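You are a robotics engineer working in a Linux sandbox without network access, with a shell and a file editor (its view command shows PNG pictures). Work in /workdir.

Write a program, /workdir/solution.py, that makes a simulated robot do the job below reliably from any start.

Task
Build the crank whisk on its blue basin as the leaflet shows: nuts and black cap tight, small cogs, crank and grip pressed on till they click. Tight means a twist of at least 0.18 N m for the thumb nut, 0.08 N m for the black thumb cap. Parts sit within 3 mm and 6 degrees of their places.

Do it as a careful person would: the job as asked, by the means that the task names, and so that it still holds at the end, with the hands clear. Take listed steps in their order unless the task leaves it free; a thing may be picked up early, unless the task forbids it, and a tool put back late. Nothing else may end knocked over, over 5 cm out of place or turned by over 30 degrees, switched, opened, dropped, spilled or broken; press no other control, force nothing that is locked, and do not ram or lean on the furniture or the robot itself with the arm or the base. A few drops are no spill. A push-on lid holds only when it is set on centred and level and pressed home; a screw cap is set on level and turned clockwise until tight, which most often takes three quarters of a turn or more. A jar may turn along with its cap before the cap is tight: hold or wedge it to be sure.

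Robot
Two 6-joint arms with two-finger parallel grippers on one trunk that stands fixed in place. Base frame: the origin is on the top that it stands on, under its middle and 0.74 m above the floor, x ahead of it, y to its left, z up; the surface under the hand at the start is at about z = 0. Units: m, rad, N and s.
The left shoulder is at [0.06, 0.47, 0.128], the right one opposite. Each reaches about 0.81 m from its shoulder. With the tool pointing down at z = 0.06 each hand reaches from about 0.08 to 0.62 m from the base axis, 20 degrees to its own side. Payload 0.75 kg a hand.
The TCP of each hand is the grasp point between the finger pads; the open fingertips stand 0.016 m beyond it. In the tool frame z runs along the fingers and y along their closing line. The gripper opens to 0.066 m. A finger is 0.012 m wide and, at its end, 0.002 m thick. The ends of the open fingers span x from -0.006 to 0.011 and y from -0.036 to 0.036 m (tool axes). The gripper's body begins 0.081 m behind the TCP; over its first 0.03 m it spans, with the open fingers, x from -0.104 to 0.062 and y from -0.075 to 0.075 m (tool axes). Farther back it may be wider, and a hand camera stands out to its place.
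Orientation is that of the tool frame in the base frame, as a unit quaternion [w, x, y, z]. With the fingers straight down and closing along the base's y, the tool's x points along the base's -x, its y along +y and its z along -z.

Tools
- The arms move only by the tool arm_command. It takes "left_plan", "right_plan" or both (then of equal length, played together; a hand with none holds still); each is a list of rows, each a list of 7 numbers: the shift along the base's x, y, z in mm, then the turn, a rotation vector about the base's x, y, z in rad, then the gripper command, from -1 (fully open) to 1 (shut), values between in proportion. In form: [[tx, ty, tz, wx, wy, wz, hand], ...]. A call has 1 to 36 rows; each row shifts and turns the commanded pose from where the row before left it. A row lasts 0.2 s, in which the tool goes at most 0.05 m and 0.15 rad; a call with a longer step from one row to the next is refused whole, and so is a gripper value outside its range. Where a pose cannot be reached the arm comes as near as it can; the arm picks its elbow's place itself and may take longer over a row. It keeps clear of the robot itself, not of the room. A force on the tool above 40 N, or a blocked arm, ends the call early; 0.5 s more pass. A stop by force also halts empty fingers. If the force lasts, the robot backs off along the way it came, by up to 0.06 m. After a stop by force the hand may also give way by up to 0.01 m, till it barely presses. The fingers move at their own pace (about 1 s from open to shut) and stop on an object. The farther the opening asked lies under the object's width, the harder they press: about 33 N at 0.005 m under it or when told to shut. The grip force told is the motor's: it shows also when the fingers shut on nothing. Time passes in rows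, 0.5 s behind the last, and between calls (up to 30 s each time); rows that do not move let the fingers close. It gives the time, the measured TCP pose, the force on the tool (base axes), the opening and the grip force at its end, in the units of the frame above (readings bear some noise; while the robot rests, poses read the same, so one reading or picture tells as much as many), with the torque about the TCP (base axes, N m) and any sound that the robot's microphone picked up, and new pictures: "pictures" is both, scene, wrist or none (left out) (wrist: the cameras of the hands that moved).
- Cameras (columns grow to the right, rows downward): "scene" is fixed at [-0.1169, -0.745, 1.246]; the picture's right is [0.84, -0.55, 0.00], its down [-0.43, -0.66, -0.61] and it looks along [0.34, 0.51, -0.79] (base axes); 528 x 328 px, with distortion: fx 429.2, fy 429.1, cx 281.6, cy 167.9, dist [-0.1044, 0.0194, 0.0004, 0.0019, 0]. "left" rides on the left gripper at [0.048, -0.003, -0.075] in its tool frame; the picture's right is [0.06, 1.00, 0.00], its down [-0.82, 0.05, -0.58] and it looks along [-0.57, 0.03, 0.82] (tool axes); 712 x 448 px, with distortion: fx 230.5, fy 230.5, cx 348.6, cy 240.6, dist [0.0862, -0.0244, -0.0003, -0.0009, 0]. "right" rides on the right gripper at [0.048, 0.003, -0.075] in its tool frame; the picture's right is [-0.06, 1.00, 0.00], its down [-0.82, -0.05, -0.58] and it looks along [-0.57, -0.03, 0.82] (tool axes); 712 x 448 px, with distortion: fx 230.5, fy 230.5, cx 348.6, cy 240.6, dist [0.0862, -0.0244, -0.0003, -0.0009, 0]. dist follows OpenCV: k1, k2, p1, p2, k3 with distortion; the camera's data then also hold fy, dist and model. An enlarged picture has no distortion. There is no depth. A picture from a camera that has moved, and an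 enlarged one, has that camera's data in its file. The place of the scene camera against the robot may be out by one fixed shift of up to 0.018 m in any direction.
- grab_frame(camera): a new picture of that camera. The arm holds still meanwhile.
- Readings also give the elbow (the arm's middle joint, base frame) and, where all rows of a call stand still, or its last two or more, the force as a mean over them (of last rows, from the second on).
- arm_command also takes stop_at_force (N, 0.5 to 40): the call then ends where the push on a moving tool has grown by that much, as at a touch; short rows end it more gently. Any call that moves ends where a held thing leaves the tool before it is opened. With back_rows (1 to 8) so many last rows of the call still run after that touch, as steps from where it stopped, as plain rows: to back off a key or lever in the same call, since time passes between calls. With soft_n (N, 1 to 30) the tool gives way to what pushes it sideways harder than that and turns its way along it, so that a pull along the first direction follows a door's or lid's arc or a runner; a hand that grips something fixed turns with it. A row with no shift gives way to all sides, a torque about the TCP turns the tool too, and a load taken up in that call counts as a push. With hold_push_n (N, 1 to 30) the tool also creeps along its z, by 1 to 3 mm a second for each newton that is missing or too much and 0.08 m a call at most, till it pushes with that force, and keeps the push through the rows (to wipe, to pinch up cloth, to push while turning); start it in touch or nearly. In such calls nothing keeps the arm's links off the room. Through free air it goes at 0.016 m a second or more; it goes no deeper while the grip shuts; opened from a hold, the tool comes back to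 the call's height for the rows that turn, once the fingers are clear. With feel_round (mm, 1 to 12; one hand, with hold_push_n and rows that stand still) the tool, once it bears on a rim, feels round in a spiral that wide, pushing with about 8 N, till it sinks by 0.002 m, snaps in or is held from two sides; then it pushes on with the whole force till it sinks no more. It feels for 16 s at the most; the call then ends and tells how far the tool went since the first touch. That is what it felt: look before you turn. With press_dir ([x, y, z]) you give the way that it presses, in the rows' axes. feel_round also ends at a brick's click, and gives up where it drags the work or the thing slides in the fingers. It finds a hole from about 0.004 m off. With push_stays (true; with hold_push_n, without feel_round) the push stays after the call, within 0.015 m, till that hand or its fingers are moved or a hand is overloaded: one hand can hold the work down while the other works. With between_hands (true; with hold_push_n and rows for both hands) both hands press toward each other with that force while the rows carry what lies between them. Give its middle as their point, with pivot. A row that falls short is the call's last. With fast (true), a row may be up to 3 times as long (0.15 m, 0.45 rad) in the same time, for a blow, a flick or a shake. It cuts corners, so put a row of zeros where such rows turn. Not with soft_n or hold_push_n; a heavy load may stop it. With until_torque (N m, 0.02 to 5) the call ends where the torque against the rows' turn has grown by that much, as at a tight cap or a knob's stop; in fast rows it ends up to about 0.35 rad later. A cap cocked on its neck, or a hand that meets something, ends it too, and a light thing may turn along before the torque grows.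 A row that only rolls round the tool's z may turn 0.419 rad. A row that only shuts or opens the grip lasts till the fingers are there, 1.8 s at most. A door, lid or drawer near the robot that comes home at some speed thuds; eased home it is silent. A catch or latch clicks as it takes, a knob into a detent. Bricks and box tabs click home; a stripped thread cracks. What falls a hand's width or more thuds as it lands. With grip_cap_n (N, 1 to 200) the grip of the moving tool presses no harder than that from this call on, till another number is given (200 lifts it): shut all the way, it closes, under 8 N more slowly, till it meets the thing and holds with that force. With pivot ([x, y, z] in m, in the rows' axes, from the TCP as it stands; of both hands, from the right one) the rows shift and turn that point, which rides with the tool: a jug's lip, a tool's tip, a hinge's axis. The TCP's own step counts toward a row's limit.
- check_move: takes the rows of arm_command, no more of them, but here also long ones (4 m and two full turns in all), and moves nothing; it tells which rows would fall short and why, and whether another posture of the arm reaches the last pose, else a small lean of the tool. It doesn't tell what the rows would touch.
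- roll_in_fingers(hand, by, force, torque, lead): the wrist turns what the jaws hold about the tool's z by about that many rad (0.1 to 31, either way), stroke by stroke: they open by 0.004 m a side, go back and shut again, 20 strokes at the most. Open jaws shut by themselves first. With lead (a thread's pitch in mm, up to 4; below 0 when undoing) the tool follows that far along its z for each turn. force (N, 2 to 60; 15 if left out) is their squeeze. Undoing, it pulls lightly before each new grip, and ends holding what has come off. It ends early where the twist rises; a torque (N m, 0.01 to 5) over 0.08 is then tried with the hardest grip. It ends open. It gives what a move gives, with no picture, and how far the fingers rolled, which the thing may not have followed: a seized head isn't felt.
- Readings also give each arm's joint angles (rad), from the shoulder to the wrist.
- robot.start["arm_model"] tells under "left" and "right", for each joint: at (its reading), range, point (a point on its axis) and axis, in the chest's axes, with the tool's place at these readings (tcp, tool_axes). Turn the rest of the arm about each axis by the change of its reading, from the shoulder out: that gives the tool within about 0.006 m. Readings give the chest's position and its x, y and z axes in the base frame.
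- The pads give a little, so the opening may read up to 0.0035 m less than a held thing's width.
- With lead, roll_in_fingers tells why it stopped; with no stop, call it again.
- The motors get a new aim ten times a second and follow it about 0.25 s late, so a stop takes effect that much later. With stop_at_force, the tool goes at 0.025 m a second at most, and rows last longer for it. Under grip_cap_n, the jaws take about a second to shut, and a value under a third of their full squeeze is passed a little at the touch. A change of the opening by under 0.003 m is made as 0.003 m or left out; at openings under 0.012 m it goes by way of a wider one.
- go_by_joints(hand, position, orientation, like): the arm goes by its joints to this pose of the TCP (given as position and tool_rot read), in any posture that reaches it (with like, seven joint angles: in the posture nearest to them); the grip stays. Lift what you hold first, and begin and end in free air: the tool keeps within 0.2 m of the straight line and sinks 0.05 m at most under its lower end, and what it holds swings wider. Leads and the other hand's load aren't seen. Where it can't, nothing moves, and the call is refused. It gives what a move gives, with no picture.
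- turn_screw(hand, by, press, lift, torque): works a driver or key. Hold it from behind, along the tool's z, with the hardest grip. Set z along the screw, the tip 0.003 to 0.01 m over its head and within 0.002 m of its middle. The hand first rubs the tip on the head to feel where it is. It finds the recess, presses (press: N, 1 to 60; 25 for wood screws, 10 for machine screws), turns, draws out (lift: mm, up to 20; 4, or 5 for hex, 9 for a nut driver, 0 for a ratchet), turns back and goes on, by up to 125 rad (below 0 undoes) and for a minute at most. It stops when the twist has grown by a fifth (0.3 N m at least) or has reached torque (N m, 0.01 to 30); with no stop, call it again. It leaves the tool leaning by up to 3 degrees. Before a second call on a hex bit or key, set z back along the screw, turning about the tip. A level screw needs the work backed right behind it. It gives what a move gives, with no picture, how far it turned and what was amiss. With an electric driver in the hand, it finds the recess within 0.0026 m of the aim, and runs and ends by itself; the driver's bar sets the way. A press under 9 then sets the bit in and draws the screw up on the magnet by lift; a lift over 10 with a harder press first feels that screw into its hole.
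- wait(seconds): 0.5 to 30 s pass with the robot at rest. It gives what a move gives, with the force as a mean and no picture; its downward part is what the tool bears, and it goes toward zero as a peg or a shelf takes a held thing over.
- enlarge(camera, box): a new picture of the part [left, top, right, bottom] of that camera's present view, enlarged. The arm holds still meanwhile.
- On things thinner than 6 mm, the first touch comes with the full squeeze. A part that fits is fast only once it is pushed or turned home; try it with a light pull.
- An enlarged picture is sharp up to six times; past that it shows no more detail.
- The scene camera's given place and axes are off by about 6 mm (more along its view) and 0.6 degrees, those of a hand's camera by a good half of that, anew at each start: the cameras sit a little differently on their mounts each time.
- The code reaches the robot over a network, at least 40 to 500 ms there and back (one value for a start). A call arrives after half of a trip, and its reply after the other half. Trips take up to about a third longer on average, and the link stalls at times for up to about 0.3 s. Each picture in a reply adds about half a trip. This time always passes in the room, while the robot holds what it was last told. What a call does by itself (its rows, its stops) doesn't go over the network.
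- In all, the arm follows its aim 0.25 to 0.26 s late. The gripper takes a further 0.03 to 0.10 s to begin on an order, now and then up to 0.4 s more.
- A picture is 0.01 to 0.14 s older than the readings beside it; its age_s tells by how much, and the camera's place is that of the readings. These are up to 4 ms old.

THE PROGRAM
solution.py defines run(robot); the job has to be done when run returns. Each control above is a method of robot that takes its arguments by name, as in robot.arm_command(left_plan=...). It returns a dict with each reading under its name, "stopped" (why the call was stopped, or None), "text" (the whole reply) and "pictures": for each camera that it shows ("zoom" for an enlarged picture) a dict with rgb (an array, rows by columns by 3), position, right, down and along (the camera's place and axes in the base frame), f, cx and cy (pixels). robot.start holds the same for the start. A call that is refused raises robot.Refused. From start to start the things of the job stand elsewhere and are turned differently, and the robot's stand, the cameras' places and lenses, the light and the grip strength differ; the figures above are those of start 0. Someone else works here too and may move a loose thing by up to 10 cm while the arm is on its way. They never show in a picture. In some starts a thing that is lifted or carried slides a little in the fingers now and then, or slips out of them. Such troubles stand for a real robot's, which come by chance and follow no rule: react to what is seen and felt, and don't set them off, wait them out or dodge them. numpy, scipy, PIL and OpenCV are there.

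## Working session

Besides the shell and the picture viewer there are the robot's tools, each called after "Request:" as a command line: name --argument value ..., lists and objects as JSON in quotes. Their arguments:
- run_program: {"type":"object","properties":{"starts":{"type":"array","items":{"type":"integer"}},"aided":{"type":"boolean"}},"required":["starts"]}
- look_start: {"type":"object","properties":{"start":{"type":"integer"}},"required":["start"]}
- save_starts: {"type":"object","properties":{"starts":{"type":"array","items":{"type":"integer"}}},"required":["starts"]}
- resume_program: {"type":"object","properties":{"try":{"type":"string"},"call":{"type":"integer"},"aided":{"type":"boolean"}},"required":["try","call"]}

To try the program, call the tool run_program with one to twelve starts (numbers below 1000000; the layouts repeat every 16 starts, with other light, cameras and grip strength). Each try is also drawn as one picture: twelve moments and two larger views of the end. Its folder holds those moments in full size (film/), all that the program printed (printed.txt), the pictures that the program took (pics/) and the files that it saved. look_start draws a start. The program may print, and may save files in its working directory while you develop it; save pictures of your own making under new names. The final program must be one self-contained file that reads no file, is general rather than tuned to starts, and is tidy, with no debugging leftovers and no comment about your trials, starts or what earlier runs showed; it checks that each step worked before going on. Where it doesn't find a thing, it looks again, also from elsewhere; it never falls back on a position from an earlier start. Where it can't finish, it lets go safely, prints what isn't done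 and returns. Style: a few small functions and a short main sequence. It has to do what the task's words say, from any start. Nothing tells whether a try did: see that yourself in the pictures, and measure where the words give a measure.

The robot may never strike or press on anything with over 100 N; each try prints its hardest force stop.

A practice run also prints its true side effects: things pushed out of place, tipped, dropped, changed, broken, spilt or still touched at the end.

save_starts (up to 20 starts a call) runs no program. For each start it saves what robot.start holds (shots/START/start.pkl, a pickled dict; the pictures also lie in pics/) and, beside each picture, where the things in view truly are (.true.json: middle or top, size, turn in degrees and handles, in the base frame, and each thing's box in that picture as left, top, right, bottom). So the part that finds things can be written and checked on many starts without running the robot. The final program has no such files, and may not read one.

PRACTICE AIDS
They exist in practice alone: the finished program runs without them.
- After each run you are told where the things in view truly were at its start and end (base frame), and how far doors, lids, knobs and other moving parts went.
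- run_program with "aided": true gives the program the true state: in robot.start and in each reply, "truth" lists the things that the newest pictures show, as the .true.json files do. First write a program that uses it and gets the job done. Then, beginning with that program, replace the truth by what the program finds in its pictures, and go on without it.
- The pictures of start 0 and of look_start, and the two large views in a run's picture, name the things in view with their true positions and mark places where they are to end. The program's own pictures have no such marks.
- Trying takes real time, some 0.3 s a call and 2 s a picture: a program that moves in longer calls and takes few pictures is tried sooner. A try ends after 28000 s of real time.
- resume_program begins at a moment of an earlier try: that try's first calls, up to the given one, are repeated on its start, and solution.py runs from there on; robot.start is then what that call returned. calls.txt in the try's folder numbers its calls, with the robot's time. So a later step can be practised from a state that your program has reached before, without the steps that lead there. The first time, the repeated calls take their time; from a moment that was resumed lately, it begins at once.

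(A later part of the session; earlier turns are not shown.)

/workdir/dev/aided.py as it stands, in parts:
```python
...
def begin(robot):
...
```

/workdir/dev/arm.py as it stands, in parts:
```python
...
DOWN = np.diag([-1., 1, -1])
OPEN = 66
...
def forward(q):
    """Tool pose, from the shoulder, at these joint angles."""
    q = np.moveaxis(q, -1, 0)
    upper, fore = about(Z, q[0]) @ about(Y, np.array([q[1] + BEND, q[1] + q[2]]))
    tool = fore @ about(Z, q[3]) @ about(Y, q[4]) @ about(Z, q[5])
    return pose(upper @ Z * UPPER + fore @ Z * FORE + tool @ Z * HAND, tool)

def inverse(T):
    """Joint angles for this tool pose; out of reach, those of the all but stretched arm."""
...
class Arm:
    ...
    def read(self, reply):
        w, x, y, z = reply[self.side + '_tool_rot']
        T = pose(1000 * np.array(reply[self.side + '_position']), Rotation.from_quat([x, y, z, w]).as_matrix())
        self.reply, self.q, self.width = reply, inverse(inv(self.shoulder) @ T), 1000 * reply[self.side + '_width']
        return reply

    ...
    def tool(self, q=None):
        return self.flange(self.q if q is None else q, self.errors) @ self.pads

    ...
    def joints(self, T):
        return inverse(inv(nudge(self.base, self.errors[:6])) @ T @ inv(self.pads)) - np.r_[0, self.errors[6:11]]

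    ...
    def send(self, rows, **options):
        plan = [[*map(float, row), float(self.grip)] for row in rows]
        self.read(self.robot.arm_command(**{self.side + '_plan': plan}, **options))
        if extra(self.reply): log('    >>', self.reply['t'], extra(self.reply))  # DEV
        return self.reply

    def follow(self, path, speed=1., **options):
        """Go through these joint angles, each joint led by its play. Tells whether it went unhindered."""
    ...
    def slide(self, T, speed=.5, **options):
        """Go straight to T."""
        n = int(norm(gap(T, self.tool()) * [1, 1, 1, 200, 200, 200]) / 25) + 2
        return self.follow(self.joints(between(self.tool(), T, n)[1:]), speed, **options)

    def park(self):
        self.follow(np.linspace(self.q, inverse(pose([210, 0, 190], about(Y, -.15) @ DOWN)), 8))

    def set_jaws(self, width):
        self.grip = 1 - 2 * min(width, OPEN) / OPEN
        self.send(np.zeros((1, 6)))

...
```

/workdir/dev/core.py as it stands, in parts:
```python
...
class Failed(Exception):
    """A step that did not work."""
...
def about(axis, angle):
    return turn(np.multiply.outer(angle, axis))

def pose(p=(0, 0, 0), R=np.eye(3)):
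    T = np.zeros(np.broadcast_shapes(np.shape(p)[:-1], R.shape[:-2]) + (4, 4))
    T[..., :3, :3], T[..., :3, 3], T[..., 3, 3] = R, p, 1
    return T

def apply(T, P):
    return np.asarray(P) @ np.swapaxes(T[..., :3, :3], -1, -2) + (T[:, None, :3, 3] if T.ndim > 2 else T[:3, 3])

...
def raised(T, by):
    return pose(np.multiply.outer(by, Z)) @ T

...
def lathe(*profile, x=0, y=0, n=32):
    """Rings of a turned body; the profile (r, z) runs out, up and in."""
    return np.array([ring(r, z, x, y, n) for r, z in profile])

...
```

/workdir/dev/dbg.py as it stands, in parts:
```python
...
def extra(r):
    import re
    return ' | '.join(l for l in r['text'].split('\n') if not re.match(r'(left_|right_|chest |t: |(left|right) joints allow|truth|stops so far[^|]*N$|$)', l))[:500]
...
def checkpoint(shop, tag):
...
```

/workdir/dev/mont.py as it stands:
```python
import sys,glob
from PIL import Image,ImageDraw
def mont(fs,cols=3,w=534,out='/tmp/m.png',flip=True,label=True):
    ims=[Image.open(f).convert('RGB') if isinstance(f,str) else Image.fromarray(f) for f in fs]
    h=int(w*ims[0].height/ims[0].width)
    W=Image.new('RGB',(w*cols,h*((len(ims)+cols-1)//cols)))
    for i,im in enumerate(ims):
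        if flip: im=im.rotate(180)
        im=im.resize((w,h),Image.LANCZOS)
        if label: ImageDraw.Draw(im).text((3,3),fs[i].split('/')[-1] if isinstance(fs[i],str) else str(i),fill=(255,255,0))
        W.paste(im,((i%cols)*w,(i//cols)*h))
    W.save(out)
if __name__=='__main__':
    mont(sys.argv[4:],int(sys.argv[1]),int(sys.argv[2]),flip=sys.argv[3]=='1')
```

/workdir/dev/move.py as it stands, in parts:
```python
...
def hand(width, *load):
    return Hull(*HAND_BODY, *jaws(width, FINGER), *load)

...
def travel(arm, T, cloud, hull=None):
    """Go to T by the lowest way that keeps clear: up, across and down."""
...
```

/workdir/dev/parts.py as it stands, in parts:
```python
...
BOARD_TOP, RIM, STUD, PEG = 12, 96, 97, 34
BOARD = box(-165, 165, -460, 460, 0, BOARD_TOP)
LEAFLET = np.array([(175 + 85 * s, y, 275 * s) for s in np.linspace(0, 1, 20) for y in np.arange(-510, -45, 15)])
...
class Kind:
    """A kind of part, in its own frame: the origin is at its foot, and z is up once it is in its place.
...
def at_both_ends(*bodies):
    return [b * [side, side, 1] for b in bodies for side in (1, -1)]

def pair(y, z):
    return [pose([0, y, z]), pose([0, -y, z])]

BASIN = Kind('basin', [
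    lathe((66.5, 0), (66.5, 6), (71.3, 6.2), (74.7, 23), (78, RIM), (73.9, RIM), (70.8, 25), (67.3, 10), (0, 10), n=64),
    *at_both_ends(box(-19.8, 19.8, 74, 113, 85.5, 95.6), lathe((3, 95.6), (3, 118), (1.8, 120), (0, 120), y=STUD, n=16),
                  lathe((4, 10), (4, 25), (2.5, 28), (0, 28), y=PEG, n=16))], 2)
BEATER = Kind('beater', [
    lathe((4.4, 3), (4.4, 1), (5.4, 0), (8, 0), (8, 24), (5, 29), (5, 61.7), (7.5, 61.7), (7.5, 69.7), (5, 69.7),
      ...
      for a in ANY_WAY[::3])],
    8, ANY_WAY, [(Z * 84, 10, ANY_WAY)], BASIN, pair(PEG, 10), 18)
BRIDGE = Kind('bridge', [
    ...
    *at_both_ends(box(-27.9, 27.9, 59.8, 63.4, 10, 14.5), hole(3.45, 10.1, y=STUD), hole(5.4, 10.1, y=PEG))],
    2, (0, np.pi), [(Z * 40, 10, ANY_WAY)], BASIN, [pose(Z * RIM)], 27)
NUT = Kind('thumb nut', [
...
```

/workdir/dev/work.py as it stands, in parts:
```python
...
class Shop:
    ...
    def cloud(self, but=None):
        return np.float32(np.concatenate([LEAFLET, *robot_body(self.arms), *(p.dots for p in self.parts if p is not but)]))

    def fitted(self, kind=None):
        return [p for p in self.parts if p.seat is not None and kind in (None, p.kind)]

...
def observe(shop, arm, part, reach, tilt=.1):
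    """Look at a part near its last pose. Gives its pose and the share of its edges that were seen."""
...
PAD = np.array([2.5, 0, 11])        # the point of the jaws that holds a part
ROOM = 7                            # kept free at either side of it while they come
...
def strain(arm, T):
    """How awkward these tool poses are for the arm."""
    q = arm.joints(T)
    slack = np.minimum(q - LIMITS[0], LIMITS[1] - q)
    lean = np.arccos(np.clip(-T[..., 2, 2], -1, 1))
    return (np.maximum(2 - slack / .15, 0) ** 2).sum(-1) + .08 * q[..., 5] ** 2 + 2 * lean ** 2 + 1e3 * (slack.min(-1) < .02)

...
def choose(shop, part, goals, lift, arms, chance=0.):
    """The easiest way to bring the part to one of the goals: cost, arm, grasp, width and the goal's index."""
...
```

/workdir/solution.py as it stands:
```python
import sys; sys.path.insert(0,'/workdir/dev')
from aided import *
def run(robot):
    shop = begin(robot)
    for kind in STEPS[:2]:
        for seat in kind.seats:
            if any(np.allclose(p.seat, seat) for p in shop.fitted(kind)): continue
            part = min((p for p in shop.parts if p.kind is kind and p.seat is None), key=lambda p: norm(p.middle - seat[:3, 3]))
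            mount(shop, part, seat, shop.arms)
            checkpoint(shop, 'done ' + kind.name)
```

```bash
cd /workdir/dev; python - <<'EOF'
import re
s=open('parts.py').read()
a=s.index("BASIN = Kind"); b=s.index("BEATER = Kind")
s=s[:a]+"""BASIN = Kind('basin', [
    lathe((66.4, 0), (66.4, 6), (71, 6.2), (74.35, 23), (77.85, 95.8), (73.4, 95.8), (70.8, 25), (67.1, 12), (0, 12), n=64),
    *at_both_ends(box(-19.9, 19.9, 74, 112.7, 85.3, 94.6), lathe((3, 94.6), (3, 119), (2.4, 119.8), (0, 119.8), y=STUD, n=16))], 2)
"""+s[b:]
s=s.replace("pair(PEG, 10), 18)","pair(PEG, 12), 22)").replace("BOARD = box(-165, 165, -460, 460, 0, BOARD_TOP)","BOARD = box(-165, 165, -460.5, 460.5, 0, 11.4)").replace("[pose(Z * RIM)], 27)","[pose(Z * RIM)], 28)")
open('parts.py','w').write(s)
s=open('work.py').read()
s=s.replace("""    return (np.maximum(2 - slack / .15, 0) ** 2).sum(-1) + .08""","""    return (np.maximum(2.5 - slack / [.1, .1, .22, .1, .15, .1], 0) ** 2).sum(-1) + .08""")
open('work.py','w').write(s)
EOF
cat > act.py <<'EOF'
from work import *  # DEV

# ---------------------------------------------------------------- taking and setting down

SHOULDER = np.eye(6)[1]

def carried(arm, part, held):
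    """The hull of the hand with the part in it."""
    return hand(arm.width, apply(held, part.kind.dots))

def aim(arm, held, goal, above, tolerance, span=20):
    """Stand so that a dip of the shoulder alone brings the pose `held`, which rides with the tool, down to the goal.

    The big joints stick and jump by millimetres; the wrist makes up for that, and nothing but the shoulder moves in the dip."""
    def miss(q):
        return gap(arm.tool(q) @ held, goal)[..., [0, 1, 2, 5]] * [1, 1, 1, span]

    lever = norm((goal[:3, 3] - arm.base[:3, 3])[:2])
    ideal = arm.joints(goal @ inv(held)) - SHOULDER * above / lever
    for k in range(12):
        rough = abs(ideal - arm.q) > [2.5 / lever, max(2, above / 3) / lever, .008, 9, 9, 9]
        q = np.where(rough, ideal, arm.q)
        dipped, free = q.copy(), np.eye(6)[[1, 3, 4, 5]]
        for _ in range(3):
            J = (miss(dipped + 1e-4 * free) - miss(dipped)).T * 1e4
            dipped -= np.linalg.solve(J.T @ J + 25 * np.eye(4), J.T @ miss(dipped)) @ free
        left = miss(np.r_[q[0], dipped[1], arm.q[2:]])
        log('    aim', k, rough[:3] * 1, left, 'above', miss(arm.q)[2]) if k == 11 or not rough.any() and norm(left[[0, 1, 3]]) < tolerance else None  # DEV
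        if not rough.any() and norm(left[[0, 1, 3]]) < tolerance:
            break
        arm.follow([np.r_[q[:3], dipped[3:]]], .3)

def dip(arm, by):
    """Lower the tool by the shoulder alone."""
    arm.follow([arm.q + SHOULDER * by / norm((arm.tool()[:3, 3] - arm.base[:3, 3])[:2])], .1)

def take(shop, arm, part, G, width):
    """Grasp the part and lift it. Gives its pose in the hand."""
    arm.grip = 1 - 2 * min(width + 2 * ROOM, OPEN) / OPEN
    travel(arm, part.T @ G @ pose(Z * -40), shop.cloud(), hand(min(width + 2 * ROOM, OPEN)))
    part.T, score = observe(shop, arm, part, 6)
    if score < .45:
        raise Failed(f'the {part.kind.name} is not where it was')
    arm.slide(part.T @ G @ pose(Z * -22))
    part.T, score = observe(shop, arm, part, 2)
    arm.slide(raised(part.T @ G, 3), .3)
    aim(arm, pose(PAD), part.T @ G @ pose(PAD), 0, 1.2, part.kind.radius / 2)
    held = inv(arm.tool()) @ part.T
    log('  held0', held[:3, 3], held[:3, 2])  # DEV
    arm.set_jaws(0)
    log('  width', arm.width, arm.reply[arm.side + '_grasp_force'])  # DEV
    arm.slide(raised(arm.tool(), 30), .4)
    if abs(arm.width - width + 2) > 5:
        raise Failed(f'the {part.kind.name} is not in the hand')
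    return in_hand(shop, arm, part, held, 4)

def in_hand(shop, arm, part, held, reach):
    part.T = arm.tool() @ held
    part.T, score = observe(shop, arm, part, reach)
    held = inv(arm.tool()) @ part.T
    log('  held', held[:3, 3], held[:3, 2], 'width', arm.width)  # DEV
    return held

def find_base(shop, arm, base, reach):
    """Look at the part that the next one goes on; the whole whisk has moved as that one has."""
    T, score = observe(shop, arm, base, reach, .006)
    if score > .4:
        shift = pose(T[:3, 3], about(Z, gap(T, base.T)[5]) @ base.T[:3, :3]) @ inv(base.T)
        for part in shop.fitted():
            part.T = shift @ part.T

def let_go(arm, width):
    arm.set_jaws(max(width + 8, 15))
    arm.slide(arm.tool() @ pose(Z * -35), .4)

def mount(shop, part, seat, arms):
    kind = part.kind
    base = shop.fitted(kind.on)[0]
    seats = seat @ pose(R=about(Z, kind.ways))
    lift = max(kind.depth, BOARD_TOP + RIM - (base.T @ seat)[2, 3]) + 22
    cost, arm, G, width, k = choose(shop, part, base.T @ seats, lift, arms)
    log('MOUNT', kind.name, cost, arm and arm.side, G[:3, 2], arm.joints(base.T @ seats[k] @ G))  # DEV
    for other in shop.arms:
        if other is not arm and abs(other.tool()[1, 3]) < 380:
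            rest(shop, other)
    held = take(shop, arm, part, G, width)

    def goal(height):
        T = base.T @ seats[k]
        return raised(T @ pose(R=about(Z, gap(G @ held, pose())[5] * (len(kind.ways) > 2))), height)

    def height():
        return (arm.tool() @ held)[2, 3] - goal(0)[2, 3]
    travel(arm, goal(kind.depth + 22) @ inv(held), shop.cloud(part), carried(arm, part, held))
    held = in_hand(shop, arm, part, held, 3)
    find_base(shop, arm, base, 6)
    span = kind.radius * (len(kind.ways) <= 2) + 10
    for attempt in range(4):
        arm.slide(goal(kind.depth + 9) @ inv(held), .3)
        aim(arm, held, goal(kind.depth), 7, 1, span)
        held = in_hand(shop, arm, part, held, 1.5)
        find_base(shop, arm, base, 2)
        aim(arm, held, goal(kind.depth), 7, .45, span)
        for _ in range(3):
            dip(arm, min(height() - kind.depth + 5, 12) if _ == 0 else 4)
            log('  dip', gap(arm.tool() @ held, goal(kind.depth)) * [1, 1, 1, 57, 57, 57], arm.reply[arm.side + '_force'])  # DEV
            if height() < kind.depth - 3:
                break
        held = in_hand(shop, arm, part, held, 3)
        if height() < kind.depth - 3 or kind.torque:
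            break
    if not kind.torque:
        for h in (4, -2):
            arm.slide(goal(h) @ inv(held), .2)
            log('  down', h, gap(arm.tool() @ held, goal(0)) * [1, 1, 1, 57, 57, 57], arm.reply[arm.side + '_force'])  # DEV
        held = in_hand(shop, arm, part, held, 3)  # DEV
    if kind.clicks:
        arm.send(np.zeros((10, 6)), hold_push_n=28, press_dir=[0, 0, -1])
        log('  pressed', height(), arm.reply[arm.side + '_force'])  # DEV
        held = in_hand(shop, arm, part, held, 3)  # DEV
    if kind.torque:
        checkpoint_held(shop, arm, part, held, G, k, width)  # DEV
        r = arm.read(arm.robot.roll_in_fingers(hand=arm.side, by=12., force=15., torque=kind.torque * 1.6, lead=1.5))
        log('  roll', r['t'], extra(r), r['stopped'], height(), arm.width)  # DEV
    let_go(arm, width)
    part.seat = seat
    part.T, score = observe(shop, arm, part, 4)
    find_base(shop, arm, base, 4)
    log('  seated', gap(part.T, goal(0)) * [1, 1, 1, 57, 57, 57])  # DEV

def rest(shop, arm):
    travel(arm, arm.tool(inverse(pose([210, 0, 190], about(Y, -.15) @ DOWN))), shop.cloud())
def checkpoint_held(shop, arm, part, held, G, k, width):  # DEV
    part.hold = (arm.side, held, G, k, width); checkpoint(shop, 'held ' + part.kind.name)  # DEV
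EOF
cd ..; sed -i 's/STEPS\[:2\]/STEPS[:3]/' solution.py; python -c "import solution"
cat > dev/lg.sh <<'EOF'
#!/bin/bash
# lg.sh START [PATTERN]: newest log of that start
f=$(ls -d /workdir/runs/*_start$1 | tail -1)/log.txt
grep -v '^   \[k\|^sight' $f | sed -e 's/  */ /g; s/\[ /[/g; s/ sd \[[^]]*\]//' | grep -E "${2:-.}" | cut -c1-${3:-190}
EOF
chmod +x dev/lg.sh
```

```text
(no output)
```

Request:
run_program --starts '[0,11]' --aided true

```text
start 0: the program ran to its end; ended at 437 s after 305 calls; force stops 0; side effects: none; picture: runs/015_start0/film.png
truly, at the start (base frame, m): eared whisking basin middle [0.345, 0.0, 0.072], turned -90.0 degrees; whisk bridge middle [0.335, 0.3, 0.061], turned -90.0 degrees; wire beater middle [0.504, 0.146, 0.068], turned 80.0 degrees; wire beater middle [0.473, 0.341, 0.068], turned 51.0 degrees; splash guard middle [0.457, -0.225, 0.027], turned -90.0 degrees; splash guard middle [0.198, -0.125, 0.027], turned -83.0 degrees; drive cog middle [0.384, -0.298, 0.038], turned -108.0 degrees; cog housing middle [0.459, -0.434, 0.026], turned 110.0 degrees; small cog middle [0.204, -0.021, 0.022], turned -89.0 degrees; thumb nut middle [0.267, 0.169, 0.02], turned -70.0 degrees; small cog middle [0.47, -0.334, 0.022], turned 143.0 degrees; thumb nut middle [0.215, 0.165, 0.02], turned -175.0 degrees; crank arm middle [0.223, -0.302, 0.027], turned 152.0 degrees; black thumb cap middle [0.236, 0.236, 0.021], turned -98.0 degrees; crank grip middle [0.309, -0.412, 0.025], turned 77.0 degrees; whisk board middle [0.345, 0.0, 0.016], turned -90.0 degrees
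truly, at the end (base frame, m): eared whisking basin middle [0.345, 0.0, 0.072], turned -89.0 degrees; whisk bridge middle [0.345, 0.001, 0.144], turned -89.0 degrees; wire beater middle [0.345, 0.034, 0.08], turned 18.0 degrees; wire beater middle [0.346, -0.034, 0.08], turned 2.0 degrees; splash guard middle [0.457, -0.225, 0.027], turned -90.0 degrees; splash guard middle [0.198, -0.125, 0.027], turned -83.0 degrees; drive cog middle [0.384, -0.298, 0.038], turned -108.0 degrees; cog housing middle [0.459, -0.434, 0.026], turned 110.0 degrees; small cog middle [0.204, -0.021, 0.022], turned -89.0 degrees; thumb nut middle [0.343, 0.097, 0.13], turned -90.0 degrees; small cog middle [0.47, -0.334, 0.022], turned 143.0 degrees; thumb nut middle [0.347, -0.097, 0.131], turned 135.0 degrees; crank arm middle [0.223, -0.303, 0.027], turned 152.0 degrees; black thumb cap middle [0.236, 0.236, 0.021], turned -98.0 degrees; crank grip middle [0.302, -0.41, 0.024], turned 155.0 degrees; whisk board middle [0.345, 0.0, 0.016], turned -90.0 degrees

start 11: the program ran to its end; ended at 390 s after 312 calls; force stops 0; side effects: none; picture: runs/015_start11/film.png
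truly, at the start (base frame, m): eared whisking basin middle [0.345, 0.0, 0.072], turned -90.0 degrees; whisk bridge middle [0.335, 0.3, 0.061], turned -90.0 degrees; wire beater middle [0.508, 0.133, 0.068], turned 120.0 degrees; wire beater middle [0.419, 0.278, 0.068], turned -122.0 degrees; splash guard middle [0.457, -0.225, 0.027], turned -90.0 degrees; splash guard middle [0.367, -0.225, 0.027], turned -90.0 degrees; drive cog middle [0.239, -0.16, 0.038], turned 132.0 degrees; cog housing middle [0.303, -0.39, 0.026], turned 68.0 degrees; small cog middle [0.239, -0.015, 0.022], turned -180.0 degrees; thumb nut middle [0.223, 0.077, 0.02], turned 79.0 degrees; small cog middle [0.191, -0.024, 0.022], turned 15.0 degrees; thumb nut middle [0.193, 0.188, 0.02], turned 57.0 degrees; crank arm middle [0.183, -0.24, 0.027], turned -97.0 degrees; black thumb cap middle [0.314, 0.158, 0.021], turned -67.0 degrees; crank grip middle [0.397, -0.415, 0.025], turned 21.0 degrees; whisk board middle [0.345, 0.0, 0.016], turned -90.0 degrees
truly, at the end (base frame, m):
```

```bash
cd /workdir; dev/lg.sh 0 'MOUNT|aim|dip|down|roll|seated|>>|CK|width [0-9.]* [0-9]' 330; echo; dev/lg.sh 11 'MOUNT|dip|roll|seated|>>|CK held' 330
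```

```text
== CK begun call 73 t 86.4
MOUNT beater 0.413 left [-0.13 -0.22 -0.97] [-0.99 0.42 1.39 -0.01 1.08 0.09]
 aim 1 [0 0 0] [0.18 0.81 0.06 0.07] above 0.547
 width 8.8 33.0
 aim 2 [0 0 0] [0.33 -0.15 0.05 -0.06] above 7.432
 aim 11 [1 0 1] [-1.93 -1.1 2.63 -0.04] above 7.951
 dip [-0.74 1.14 -3.94 0.17 -0.13 0.15] [-0.2, 0.8, 3.0]
 down 4 [0.14 0.6 2.88 0.28 0.11 -0.35] [-10.4, 14.5, -4.5]
 down -2 [1.77 -1.77 0.97 -0.46 -0.34 0.27] [8.3, -9.7, 13.1]
 seated [0.36 -0.51 1.59 0.09 -0.06 0.28]
== CK done beater call 114 t 125.2
MOUNT beater 1.171 left [0.19 -0.33 -0.92] [-1.06 0.54 1.22 0.02 0.99 0.01]
 aim 8 [0 0 0] [0.21 -0.95 0.15 -0.03] above 1.444
 width 8.8 33.3
 aim 4 [0 0 0] [-0.06 -0.29 0.06 -0.06] above 5.338
 aim 11 [0 1 0] [0.42 1.82 -0.37 0. ] above 8.419
 dip [-0.19 -0.91 -3.69 -0.2 -0.18 -0.28] [2.4, -2.0, 5.8]
 down 4 [0.61 0.28 5.66 0.11 0.15 0.04] [1.2, -2.7, 5.5]
 down -2 [1.94 -2.47 1.09 -0.29 -0.55 0.06] [7.0, -13.4, 13.6]
 seated [-0.82 0.26 0.96 0.07 -0.05 0.06]
== CK done beater call 164 t 168.6
MOUNT bridge 0.496 left [0.18 -0.18 -0.97] [-1.05 0.51 1.1 0.08 1.28 -0.26]
 aim 4 [0 0 0] [0.49 0.85 -0.07 -0.07] above 0.722
 width 9.0 32.7
 aim 1 [0 0 0] [-0.12 0.48 -0.06 -0.45] above 7.014
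 aim 11 [0 0 0] [0.06 -0.69 0.09 0.35] above 6.589
 dip [1.94 3.43 -1.33 0.34 0.21 -0.3 ] [-4.5, 5.8, -0.9]
 dip [1.78 2.66 -3.21 0.28 0.35 -0.32] [0.0, 0.8, 3.3]
 aim 2 [0 0 0] [-0.27 0.04 -0. -0.22] above 4.817
 aim 11 [0 0 1] [-0.79 0.49 -6.78 0.23] above 2.353
 dip [1.77 0.98 4.61 -0.09 -0.27 -0.37] [-7.2, 13.2, -5.4]
 dip [1.32 1.09 0.25 0.3 0.06 -0.35] [-14.0, 19.9, -10.0]
 dip [0.61 1.29 -4.61 0.79 0.36 -0.37] [-12.6, 20.7, -8.7]
 down 4 [0.38 -0.91 10.37 -0.59 -0.36 0.27] [14.2, -21.1, 12.7]
 down -2 [0.68 -0.92 9.98 -1.12 -0.14 0.35] [1.9, -3.1, 17.9]
 seated [-0.28 0.86 0.45 -0.14 -0.49 -0.42]
== CK done bridge call 229 t 224.9
MOUNT thumb nut 0.232 left [0. 0. -1.] [-0.92 0.41 1.31 0.01 1.42 0.42]
 aim 1 [0 0 0] [0.1 -0.12 -0. -0.01] above 1.094
 width 27.0 32.3
 aim 2 [0 0 0] [-0.86 -0.21 -0.01 0.02] above 7.283
 aim 8 [0 0 0] [0.33 0.16 0.01 -0.01] above 5.637
 dip [0.02 2.12 0.94 0.04 -0.63 0.29] [-1.4, 1.1, 9.9]
 dip [0.02 2.02 0.94 0.04 -0.63 0.29] [3.1, -4.5, 17.8]
 dip [0.08 2.03 0.94 0.06 -0.79 0.3 ] [-0.4, 3.9, 15.0]
== CK held thumb nut call 261 t 256.3
 roll 322.8 fingers rolled: 6.44 | strokes: 7 None 6.718 63.6
 seated [0.69 1.86 5.44 -0.14 0.59 9.19]
== CK done thumb nut call 267 t 327.0
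MOUNT thumb nut 3.415 right [-0.35 -0.35 -0.87] [0.75 0.19 1.73 0.47 0.94 2.04]
 aim 2 [0 0 0] [-0.3 0.23 0.1 0.04] above -0.838
 width 26.0 33.7
 >> 385.4 right hand out of reach, approached as far as the arm can: row 4 (row 4: the arm is stretched; short by 0.011 m and 0.0 rad)
 aim 3 [0 0 0] [0.26 -0.26 -0.15 -0. ] above 6.989
 aim 2 [0 0 0] [-0.06 -0.14 -0.08 -0.05] above 6.385
 dip [-0.85 -1.18 -4.94 -0.24 0.72 -0.33] [2.0, 3.0, 6.8]
== CK held thumb nut call 299 t 396.7
 roll 431.9 fingers rolled: 1.257 | strokes: 4 | stopped: the arm has no room for the strokes the arm has no room for the strokes 7.966 27.2
 seated [0.5 -1.52 4.7 -0. 0.5 -6.41]
== CK done thumb nut call 305 t 436.7

MOUNT beater 0.273 left [-0.11 -0.07 -0.99] [-1. 0.48 1.25 -0.03 1.22 0.04]
 dip [-2.79 -0.98 1.7 -0.16 0.09 0.35] [3.3, -3.1, 6.2]
 dip [-2.16 0.49 -0.92 0.16 0.18 0.41] [0.4, -1.6, 4.9]
 dip [-1.97 1.64 -5.21 0.62 0.31 0.42] [1.2, -0.8, 4.2]
 seated [0.31 0.27 1.33 0.03 -0.02 45.36]
MOUNT beater 1.044 left [0.1 0.37 -0.92] [-1.07 0.51 1.24 -0.01 0.93 -0.03]
 dip [0.13 -0.51 0.47 -0.44 -0.53 -0.15] [4.8, -7.1, 5.4]
 dip [-0.8 1.93 -1.62 0.26 -0.24 0. ] [-5.9, 11.7, -1.6]
 dip [-0.69 1.43 -4.91 0.36 -0.3 0.02] [-6.2, 12.1, -2.0]
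 seated [0.5 0.1 1.4 0.06 0.05 0.22]
MOUNT bridge 0.462 left [0.13 -0.22 -0.97] [-1.03 0.48 1.14 -0.03 1.2 0.01]
 >> 205.7 heard: thud | stopped in row 7 (left hand): the held thing left the tool; the commanded pose is now the measured one
 dip [1.19 0.2 1.12 -0.06 0.08 -0.2 ] [-1.2, 3.0, 2.5]
 dip [0.68 0.89 -6.51 0.74 0.55 -0.18] [-13.4, 21.2, -9.6]
 seated [1.41 -0.59 -1.48 -0.08 -4.26 0.64]
MOUNT thumb nut 0.241 left [0. 0. -1.] [-0.96 0.35 1.39 0.04 1.29 0.32]
 dip [2.12 -0.67 2.44 -0.23 0.06 -0.05] [0.5, -3.0, 8.6]
 dip [2.12 -0.77 2.34 -0.23 0.06 -0.05] [3.2, -5.9, 11.9]
 dip [2.09 -1.09 1.92 -0.32 0.14 -0.15] [-7.0, 8.9, 6.7]
== CK held thumb nut call 260 t 277.2
 roll 299.3 heard: thud | fingers rolled: 2.269 | strokes: 2 | stopped: the grip shut on nothing the grip shut on nothing 2.055 5.7
 seated [9.1 -8.7 19.62 -26.76 -14.56 -7.02]
MOUNT thumb nut 3.222 left [0.35 0.35 -0.87] [-1.05 0.64 1. -0.25 0.94 -2.55]
 dip [-0.53 1.53 -5.3 0.04 -0.18 -0.31] [0.5, -0.7, 3.0]
== CK held thumb nut call 306 t 350.0
 roll 385.6 fingers rolled: 5.288 | strokes: 5 | stopped: the arm has no room for the strokes the arm has no room for the strokes 11.17 24.9
 seated [-5.44 0.22 5.51 -1.21 4.64 4.07]
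```

```bash
cd /workdir; dev/lg.sh 11 . 200 | awk '/MOUNT bridge/,/CK done bridge/' | head -16; cd dev; ls ../runs/015_start11/k | grep -E 'bridge|nut' | head -30 | tr '\n' ' '; python mont.py 3 500 1 $(ls ../runs/015_start11/k/*bridge* | head -5 | tail -4) $(ls ../runs/015_start0/k/*nut* | sed -n '6p;7p')
```

```text
MOUNT bridge 0.462 left [0.13 -0.22 -0.97] [-1.03 0.48 1.14 -0.03 1.2 0.01]
 travel [-15.39 309.34 113.91] spare 5.0 top 208.383
 see bridge 0.81 at [-9.5 300.77 25.44] moved [0.5 0.77 1.44 0.19 -0.02 0.08] | err [0.48 0.65 1.44] tilt 0.2/0 yaw -90.0
 see bridge 0.72 at [-9.7 300.82 25.22] moved [-0.2 0.05 -0.23 -0.24 -0.23 -0.17] | err [0.14 0.86 1.21] tilt 0.3/0 yaw -90.0
 aim 1 [0 0 0] [0.26 -0.67 0.18 -0.13] above -0.678
 held0 [13.11 0.03 48.87] [-0.26 0. -0.97]
 width 9.3 32.5
 see bridge 0.69 at [-9.45 299.38 57.71] moved [0.15 -0.15 2.23 -0.49 -0.55 0.29] | err [0.08 0.82 1.7 ] tilt 1.0/1 yaw -90.0
 held [13.81 0.03 47.29] [-0.25 -0. -0.97] width 9.3
 travel [0.75 -0.95 206.86] spare 5.0 top 217.319
 >> 205.7 heard: thud | stopped in row 7 (left hand): the held thing left the tool; the commanded pose is now the measured one
 travel [0.75 -0.95 206.86] spare 4.14 top 212.284
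 see bridge 0.22 at [3.02 -0.97 158.78] moved [3.96 -0.06 0.5 -1.71 -6.05 0.94] | err [-48.7 -224.84 140.58] tilt 6.0/17 yaw -95.0
 held [13.02 3.57 46.82] [-0.18 -0.08 -0.98] width 0.0
 see basin 0.77 at [0.01 -0.57 11.25] moved [-0.02 -0.93 -0.37 0.01 -0.24 0.34] | err [-0.23 -0.57 -0.85] tilt 0.2/0 yaw -90.0
 aim 11 [0 0 1] [-0.74 0.03 -2.99 -0.8 ] above 3.809
0051_bridge.jpg 0052_bridge.jpg 0053_bridge.jpg 0054_bridge.jpg 0056_bridge.jpg 0058_bridge.jpg 0059_bridge.jpg 0060_bridge.jpg 0062_nut.jpg 0063_nut.jpg 0064_nut.jpg 0065_nut.jpg 0066_bridge.jpg 0067_nut.jpg 0068_bridge.jpg 0069_nut.jpg 0070_nut.jpg 0071_bridge.jpg 0072_nut.jpg 0073_nut.jpg 0074_nut.jpg 0075_nut.jpg 0076_bridge.jpg 0077_nut.jpg 0078_bridge.jpg 0079_nut.jpg 0080_nut.jpg 0081_bridge.jpg 
```

View /tmp/m.png

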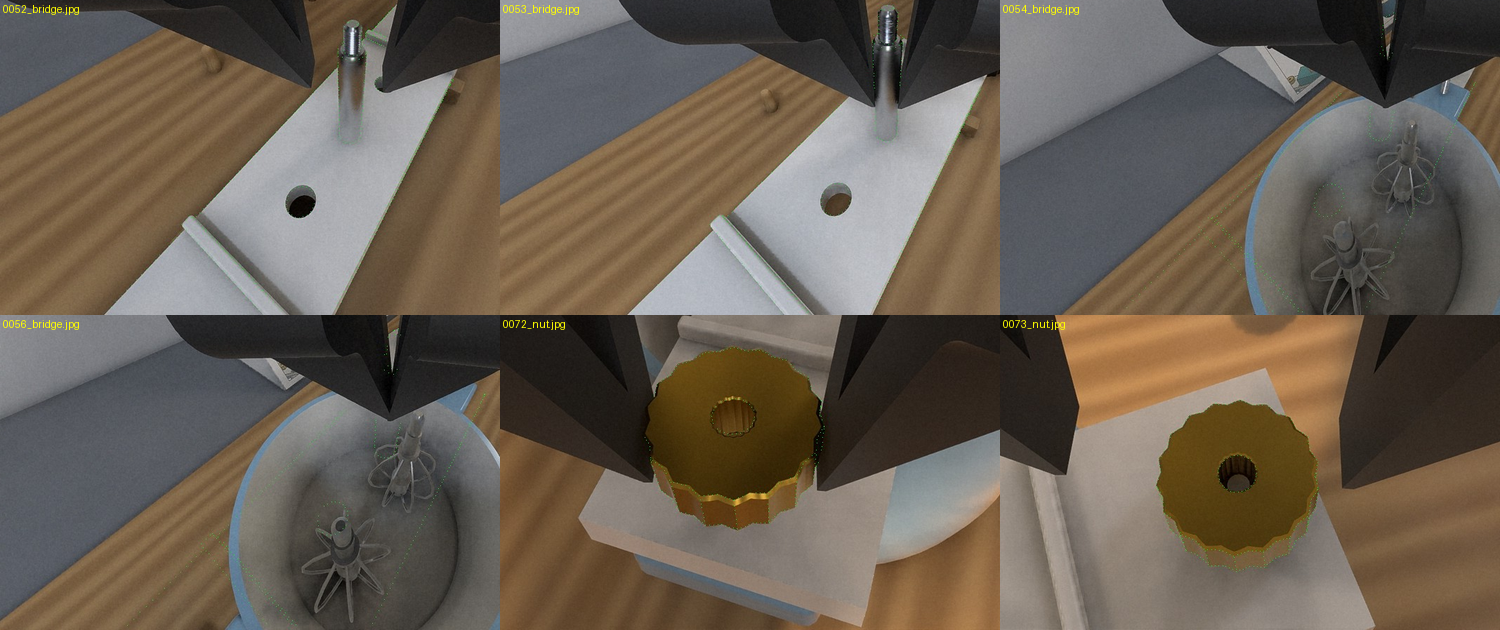

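```bash
cd /workdir; cp solution.py dev/sol_aided.py; cat > solution.py <<'EOF'
import sys; sys.path.insert(0,'/workdir/dev')
from aided import *
def run(robot):
    np.set_printoptions(precision=0)
    a=Arm(robot,'left'); Arm(robot,'right').park()
    a.follow(np.linspace(a.q,[-1.0,.3,1.3,0,1.2,0],8))
    def raw(dq,rows=1,tail=0):
        s=gap(forward(a.q+dq),forward(a.q)); a.send(np.r_[np.tile(s/rows,(rows,1)),np.zeros((tail,6))])
    for j,step,n in ((4,1.5,14),(3,1.5,14),(1,3,22),(0,1.5,12),(2,2,14)):
        q0=a.q.copy(); out=[]
        for sgn in (1,-1,1):
            for k in range(n):
                raw(np.eye(6)[j]*sgn*step/1000); out.append((a.q-q0)*1000)
        out=np.array(out)
        log('joint',j,'step',step)
        for i in range(6):
            if i==j or abs(out[:,i]).max()>1: log(' ',i,' | '.join(' '.join(f'{x:.0f}' for x in r) for r in out[:,i].reshape(3,-1)))
    for j in (4,3,1):
        for rows in (1,4):
            out=[]
            for d in (20,5,5,5,8,8,8,12,12,-20,-20,-5,-5,-5,-8,-8,-8,-12,-12,20):
                q0=a.q.copy(); raw(np.eye(6)[j]*d/1000,rows); out.append((a.q-q0)*1000)
            log('joint',j,'rows',rows,' '.join(f'{x:.0f}' for x in np.array(out)[:,j]),'others',np.abs(np.delete(out,j,1)).max(0))
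EOF
```

```text
(no output)
```

Request:
run_program --starts '[0]' --aided true

```text
start 0: the program ran to its end; ended at 324 s after 350 calls; force stops 0; side effects: none; picture: runs/016_start0/film.png
truly, at the start (base frame, m): eared whisking basin middle [0.345, 0.0, 0.072], turned -90.0 degrees; whisk bridge middle [0.335, 0.3, 0.061], turned -90.0 degrees; wire beater middle [0.504, 0.146, 0.068], turned 80.0 degrees; wire beater middle [0.473, 0.341, 0.068], turned 51.0 degrees; splash guard middle [0.457, -0.225, 0.027], turned -90.0 degrees; splash guard middle [0.198, -0.125, 0.027], turned -83.0 degrees; drive cog middle [0.384, -0.298, 0.038], turned -108.0 degrees; cog housing middle [0.459, -0.434, 0.026], turned 110.0 degrees; small cog middle [0.204, -0.021, 0.022], turned -89.0 degrees; thumb nut middle [0.267, 0.169, 0.02], turned -70.0 degrees; small cog middle [0.47, -0.334, 0.022], turned 143.0 degrees; thumb nut middle [0.215, 0.165, 0.02], turned -175.0 degrees; crank arm middle [0.223, -0.302, 0.027], turned 152.0 degrees; black thumb cap middle [0.236, 0.236, 0.021], turned -98.0 degrees; crank grip middle [0.309, -0.412, 0.025], turned 77.0 degrees; whisk board middle [0.345, 0.0, 0.016], turned -90.0 degrees
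truly, at the end (base frame, m): eared whisking basin middle [0.345, 0.0, 0.072], turned -90.0 degrees; whisk bridge middle [0.335, 0.3, 0.061], turned -90.0 degrees; wire beater middle [0.504, 0.146, 0.068], turned 80.0 degrees; wire beater middle [0.473, 0.341, 0.068], turned 51.0 degrees; splash guard middle [0.457, -0.225, 0.027], turned -90.0 degrees; splash guard middle [0.198, -0.125, 0.027], turned -83.0 degrees; drive cog middle [0.384, -0.298, 0.038], turned -108.0 degrees; cog housing middle [0.459, -0.434, 0.026], turned 110.0 degrees; small cog middle [0.204, -0.021, 0.022], turned -89.0 degrees; thumb nut middle [0.267, 0.169, 0.02], turned -70.0 degrees; small cog middle [0.47, -0.334, 0.022], turned 143.0 degrees; thumb nut middle [0.215, 0.165, 0.02], turned -175.0 degrees; crank arm middle [0.223, -0.302, 0.027], turned 152.0 degrees; black thumb cap middle [0.236, 0.236, 0.021], turned -98.0 degrees; crank grip middle [0.302, -0.41, 0.024], turned 155.0 degrees; whisk board middle [0.345, 0.0, 0.016], turned -90.0 degrees
```

```bash
cd /workdir; dev/lg.sh 0 . 300
```

```text
joint 4 step 1.5
 0 2 2 2 4 4 4 4 4 4 4 4 5 6 6 | 5 5 5 5 5 5 3 3 3 3 3 3 4 4 | 4 4 4 4 4 4 4 4 4 4 4 4 4 4
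 1 1 1 2 2 3 2 5 3 4 4 5 5 6 6 | 6 6 7 9 8 8 9 9 9 9 10 10 10 10 | 10 10 10 10 10 10 12 12 11 10 11 11 11 11
 2 5 6 7 7 7 8 5 6 6 6 5 5 4 4 | 4 3 3 2 3 3 2 3 3 2 2 1 1 1 | 1 1 1 1 1 2 -0 -0 2 2 5 6 6 8
 3 -1 -1 -1 -5 -6 -6 -3 -3 -3 -3 -5 -5 -9 -7 | -2 -2 -2 -4 -5 -2 -2 -2 -2 -2 -2 -3 -3 -3 | -3 -3 -3 -3 -3 -3 -5 -5 -3 -4 -4 -4 -5 -5
 4 -6 -7 2 2 2 1 11 10 10 10 14 14 15 20 | 22 22 22 23 20 11 11 11 11 11 11 5 5 5 | 5 5 4 4 4 4 12 12 10 9 11 10 11 10
 5 5 5 5 6 6 6 5 5 6 6 5 6 10 9 | 5 5 5 7 8 5 3 3 6 6 6 7 7 7 | 5 5 5 5 5 5 6 6 2 3 5 5 5 5
joint 3 step 1.5
 0 -0 -0 -0 -0 -1 -0 -1 -1 -1 -0 0 -1 -0 -0 | -0 -0 -0 -1 -2 -2 -2 -2 -2 -2 -2 -2 -2 -2 | -2 -2 -2 -2 -2 -2 -1 -1 -1 -2 -2 -1 -0 -1
 1 0 1 1 1 1 -0 1 2 2 2 1 0 0 1 | 1 1 1 1 1 1 2 2 1 2 2 3 3 3 | 3 3 3 3 3 3 3 0 -0 1 1 1 1 2
 2 -0 -1 -1 -0 -1 1 -2 -3 -2 -3 -2 -1 -1 -2 | -2 -2 -3 -3 -3 -3 -4 -4 -4 -6 -7 -7 -7 -7 | -7 -6 -6 -6 -6 -6 -5 -1 -0 -3 -2 -2 -1 -2
 3 5 5 5 5 5 10 11 11 11 11 14 22 20 20 | 20 20 20 20 14 14 14 14 15 15 6 6 6 6 | 6 6 6 6 6 6 6 14 14 15 15 15 22 24
 4 4 4 4 4 5 7 11 11 11 11 13 12 12 12 | 12 12 12 12 11 11 11 11 10 12 12 12 12 11 | 11 10 10 10 10 10 9 6 5 9 9 8 7 8
 5 -1 -1 -1 -1 0 -1 -2 -2 -2 -2 1 -2 -1 -1 | -1 -1 -1 -2 -4 -4 -4 -4 -4 -4 -2 -5 -4 -4 | -4 -4 -4 -4 -4 -4 -3 -3 -3 -3 -3 -3 -1 -2
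joint 1 step 3
 0 -0 -0 -0 1 1 0 -0 -0 1 1 1 1 2 0 0 1 1 1 1 1 1 1 | 0 0 0 0 0 -0 0 1 1 1 1 1 1 0 -0 0 -0 1 1 1 1 1 | 1 1 1 0 1 1 0 1 1 1 1 1 2 1 1 1 1 1 1 1 0 1
 1 1 1 1 1 1 4 10 10 11 17 20 20 20 24 26 33 34 39 40 46 49 48 | 51 50 51 52 51 51 50 51 51 50 51 50 50 49 47 41 39 36 33 32 24 24 | 24 24 24 24 23 23 22 21 21 21 21 21 24 26 26 37 37 39 39 47 50 50
 2 -2 -2 -1 -1 1 2 2 2 5 6 3 3 4 5 5 4 4 3 3 5 3 3 | 2 4 2 1 3 1 4 0 -1 -3 -4 -4 -4 -2 1 -0 1 3 4 3 4 4 | 3 1 2 2 3 4 5 6 6 6 8 8 4 4 6 5 5 3 6 8 5 5
 3 1 1 -1 -4 -3 -2 -2 -2 -3 -4 -3 -3 -2 1 1 -1 -1 -4 -2 -3 -2 -3 | -2 -1 -1 -0 -1 -3 -4 -5 -4 -4 -4 -5 -5 -3 -2 -4 -4 -5 -4 -4 -5 -5 | -5 -5 -4 -3 -4 -4 -2 -3 -3 -2 -4 -4 -4 -3 -2 -3 -3 -3 -3 -2 -1 -2
 4 4 4 2 3 -2 -2 1 -0 -6 -1 1 1 -2 -2 -4 1 0 2 -2 2 5 2 | 4 3 2 2 2 3 -1 6 6 9 6 6 7 4 2 -1 -1 -2 -1 5 -0 1 | 1 2 1 1 -3 -0 -4 -3 -3 -4 -5 -5 -2 -0 -6 0 0 0 -7 -5 -2 -5
 5 -1 -1 -0 1 1 0 -1 -1 0 9 8 9 9 7 7 7 7 8 7 9 9 9 | 8 7 8 6 7 8 9 10 9 9 9 9 9 7 6 8 8 9 8 8 9 9 | 9 9 8 6 7 9 8 8 8 8 7 7 8 9 6 6 6 6 6 6 6 6
joint 0 step 1.5
 0 0 0 -0 2 3 5 8 8 11 14 15 16 | 16 16 16 16 16 12 11 5 6 5 5 3 | 2 2 2 2 4 6 7 7 7 11 12 14
 1 0 0 0 1 1 1 2 1 3 4 4 4 | 5 5 5 5 5 5 5 6 7 7 7 6 | 6 6 6 6 7 5 6 6 6 8 8 8
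 2 3 5 6 5 4 5 4 5 3 3 3 4 | 1 2 2 2 2 3 3 3 1 1 1 3 | 3 3 3 2 1 3 2 1 1 -1 -0 -1
 3 -0 -0 5 1 1 0 -1 -1 -2 -3 -3 -3 | -4 -4 -4 -4 -4 -3 -3 4 3 1 1 2 | 4 4 4 4 1 4 1 3 3 2 2 2
 4 -3 -5 -4 -3 -3 -3 -2 -2 0 -1 -1 -1 | 1 1 1 1 0 0 0 0 3 2 2 1 | 2 2 2 3 2 1 2 3 3 4 4 3
 5 0 0 -7 -3 -1 -0 -1 -2 -0 -1 1 1 | 1 1 1 1 1 -3 -4 -5 -2 0 -0 -2 | -3 -3 -3 -3 -1 1 0 -3 -3 -2 -0 -3
joint 2 step 2
 0 -1 1 2 2 2 2 2 1 1 1 1 2 1 2 | 2 2 2 2 2 2 3 3 2 2 2 2 2 2 | 2 2 2 2 3 1 1 1 1 2 3 2 2 2
 1 0 -1 0 -0 -1 -1 0 1 0 2 1 1 0 0 | 0 1 1 1 0 1 1 1 1 1 2 1 1 1 | 1 1 1 2 1 4 4 3 2 3 3 2 2 4
 2 -0 1 -0 2 9 9 9 9 17 21 24 25 30 33 | 34 32 28 26 27 22 20 19 13 12 11 7 4 3 | 3 3 3 6 12 8 8 9 15 18 22 23 28 28
 3 2 -1 -2 -2 -2 -2 1 2 2 2 -1 -3 -1 -2 | -2 -1 -1 -2 -0 -0 -1 -1 -1 1 1 1 2 4 | 4 4 4 1 1 1 1 1 1 -0 -1 -1 1 1
 4 1 1 4 2 -4 -5 -2 -0 -3 -4 -1 -3 -6 -7 | -8 -4 0 2 -0 -0 2 2 3 3 4 4 5 2 | 2 2 2 -1 -6 5 5 4 -1 -3 -5 -6 -9 -7
 5 -3 -1 -0 -0 0 0 -1 -2 -2 -3 -1 -1 -2 -1 | -1 -2 -1 -1 -2 -2 -1 -1 -0 -2 -2 -1 -1 -2 | -2 -2 -2 -0 -0 -1 -1 -2 -1 -1 -1 -1 -2 -2
joint 4 rows 1 16 12 0 10 6 8 9 15 13 -12 -21 -1 -16 -0 -0 -14 -13 -14 -15 16 others [1. 1. 3. 3. 4.]
joint 4 rows 4 18 11 6 3 16 0 13 9 15 -13 -24 -2 -11 -4 -5 -8 -1 -19 -20 15 others [3. 1. 3. 4. 2.]
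joint 3 rows 1 12 8 3 8 10 7 8 10 8 -9 -23 -8 0 -7 -7 -8 -8 -5 -15 13 others [1. 2. 3. 9. 4.]
joint 3 rows 4 19 9 2 10 7 -1 7 18 13 -16 -17 -10 0 -7 -9 -9 -6 -9 -14 17 others [2. 2. 3. 7. 5.]
joint 1 rows 1 7 5 6 3 8 8 2 1 3 0 0 -1 -0 0 0 -0 -13 -8 -10 3 others [2. 5. 3. 7. 2.]
joint 1 rows 4 -2 -2 2 9 5 7 4 0 2 1 -0 -1 3 -4 -1 1 -8 -11 -14 -1 others [2. 8. 4. 9. 6.]
```

```bash
cd /workdir; cat > solution.py <<'EOF'
import sys; sys.path.insert(0,'/workdir/dev')
from aided import *
def run(robot):
    shop=begin(robot)
    part=[p for p in shop.parts if hasattr(p,'hold') and p.seat is None][0]
    side,held,G,k,width=part.hold; arm=[a for a in shop.arms if a.side==side][0]; base=shop.fitted(BRIDGE)[0]
    goal=base.T@NUT.seats[0]
    def state(tag): 
        r=arm.reply; log(tag,r['t'],(arm.tool()@held)[:3,3]-goal[:3,3],'q5',arm.q[5],'w',arm.width,r[side+'_force'],r[side+'_wrist_torque'],r['stopped'])
    state('start')
    arm.send(np.zeros((3,6)),hold_push_n=8,feel_round=4); state('felt')
    held=in_hand(shop,arm,part,held,3); find_base(shop,arm,base,3)
    for stroke in range(8):
        arm.set_jaws(38)
        q=arm.q.copy(); q[5]=-2.2
        arm.send(np.tile(np.r_[0,0,0,arm.tool()[:3,2]*0+forward(arm.q)[:3,2]*(q[5]-arm.q[5])/14],(14,1)))
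        part.T,_=observe(shop,arm,part,3); find_base(shop,arm,base,3); goal=base.T@NUT.seats[0]
        log('NUT',gap(part.T,goal)*[1,1,1,57,57,57], 'basin',gap(shop.basin.T,pose(Z*12))*[1,1,1,57,57,57])
        T=pose(apply(part.T,Z*10.5),about(Z,gap(arm.tool(),pose(R=DOWN))[5])@DOWN)@pose([0,0,-11]); 
        from scipy.spatial.transform import Rotation
        T[:3,:3]=about(Z,np.arctan2(arm.tool()[1,1],arm.tool()[0,1])-np.pi/2)@DOWN
        steer(arm,T); arm.set_jaws(0); held=inv(arm.tool())@part.T; state('gripped')
        for _ in range(4):
            arm.send(np.tile(np.r_[0,0,0,forward(arm.q)[:3,2]*.28],(4,1)),until_torque=.3); state('  turned')
            if arm.reply['stopped']: break
    arm.set_jaws(38)
def steer(arm,T):
    for _ in range(4):
        if norm(gap(T,arm.tool())[:3]*[1,1,.5])<1.2: break
        arm.slide(T,.3)
EOF
```

```text
(no output)
```

Request:
resume_program --try "015_start0" --call 261 --aided true

```text
start 0: the program ran to its end; ended at 389 s after 101 calls; force stops 0; side effects: none; picture: runs/017_start0/film.png
truly, at the start (base frame, m): eared whisking basin middle [0.345, 0.0, 0.072], turned -90.0 degrees; whisk bridge middle [0.335, 0.3, 0.061], turned -90.0 degrees; wire beater middle [0.504, 0.146, 0.068], turned 80.0 degrees; wire beater middle [0.473, 0.341, 0.068], turned 51.0 degrees; splash guard middle [0.457, -0.225, 0.027], turned -90.0 degrees; splash guard middle [0.198, -0.125, 0.027], turned -83.0 degrees; drive cog middle [0.384, -0.298, 0.038], turned -108.0 degrees; cog housing middle [0.459, -0.434, 0.026], turned 110.0 degrees; small cog middle [0.204, -0.021, 0.022], turned -89.0 degrees; thumb nut middle [0.267, 0.169, 0.02], turned -70.0 degrees; small cog middle [0.47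, -0.334, 0.022], turned 143.0 degrees; thumb nut middle [0.215, 0.165, 0.02], turned -175.0 degrees; crank arm middle [0.223, -0.302, 0.027], turned 152.0 degrees; black thumb cap middle [0.236, 0.236, 0.021], turned -98.0 degrees; crank grip middle [0.309, -0.412, 0.025], turned 77.0 degrees; whisk board middle [0.345, 0.0, 0.016], turned -90.0 degrees
truly, at the end (base frame, m): eared whisking basin middle [0.352, 0.036, 0.072], turned -73.0 degrees; whisk bridge middle [0.351, 0.037, 0.144], turned -73.0 degrees; wire beater middle [0.342, 0.068, 0.08], turned 33.0 degrees; wire beater middle [0.362, 0.004, 0.08], turned 18.0 degrees; splash guard middle [0.457, -0.225, 0.027], turned -90.0 degrees; splash guard middle [0.198, -0.125, 0.027], turned -83.0 degrees; drive cog middle [0.384, -0.298, 0.038], turned -108.0 degrees; cog housing middle [0.459, -0.434, 0.026], turned 110.0 degrees; small cog middle [0.204, -0.021, 0.022], turned -89.0 degrees; thumb nut middle [0.323, 0.129, 0.13], turned -38.0 degrees; small cog middle [0.47, -0.334, 0.022], turned 143.0 degrees; thumb nut middle [0.215, 0.165, 0.02], turned -175.0 degrees; crank arm middle [0.223, -0.302, 0.027], turned 152.0 degrees; black thumb cap middle [0.236, 0.236, 0.021], turned -98.0 degrees; crank grip middle [0.302, -0.41, 0.024], turned 155.0 degrees; whisk board middle [0.345, 0.0, 0.016], turned -90.0 degrees
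```

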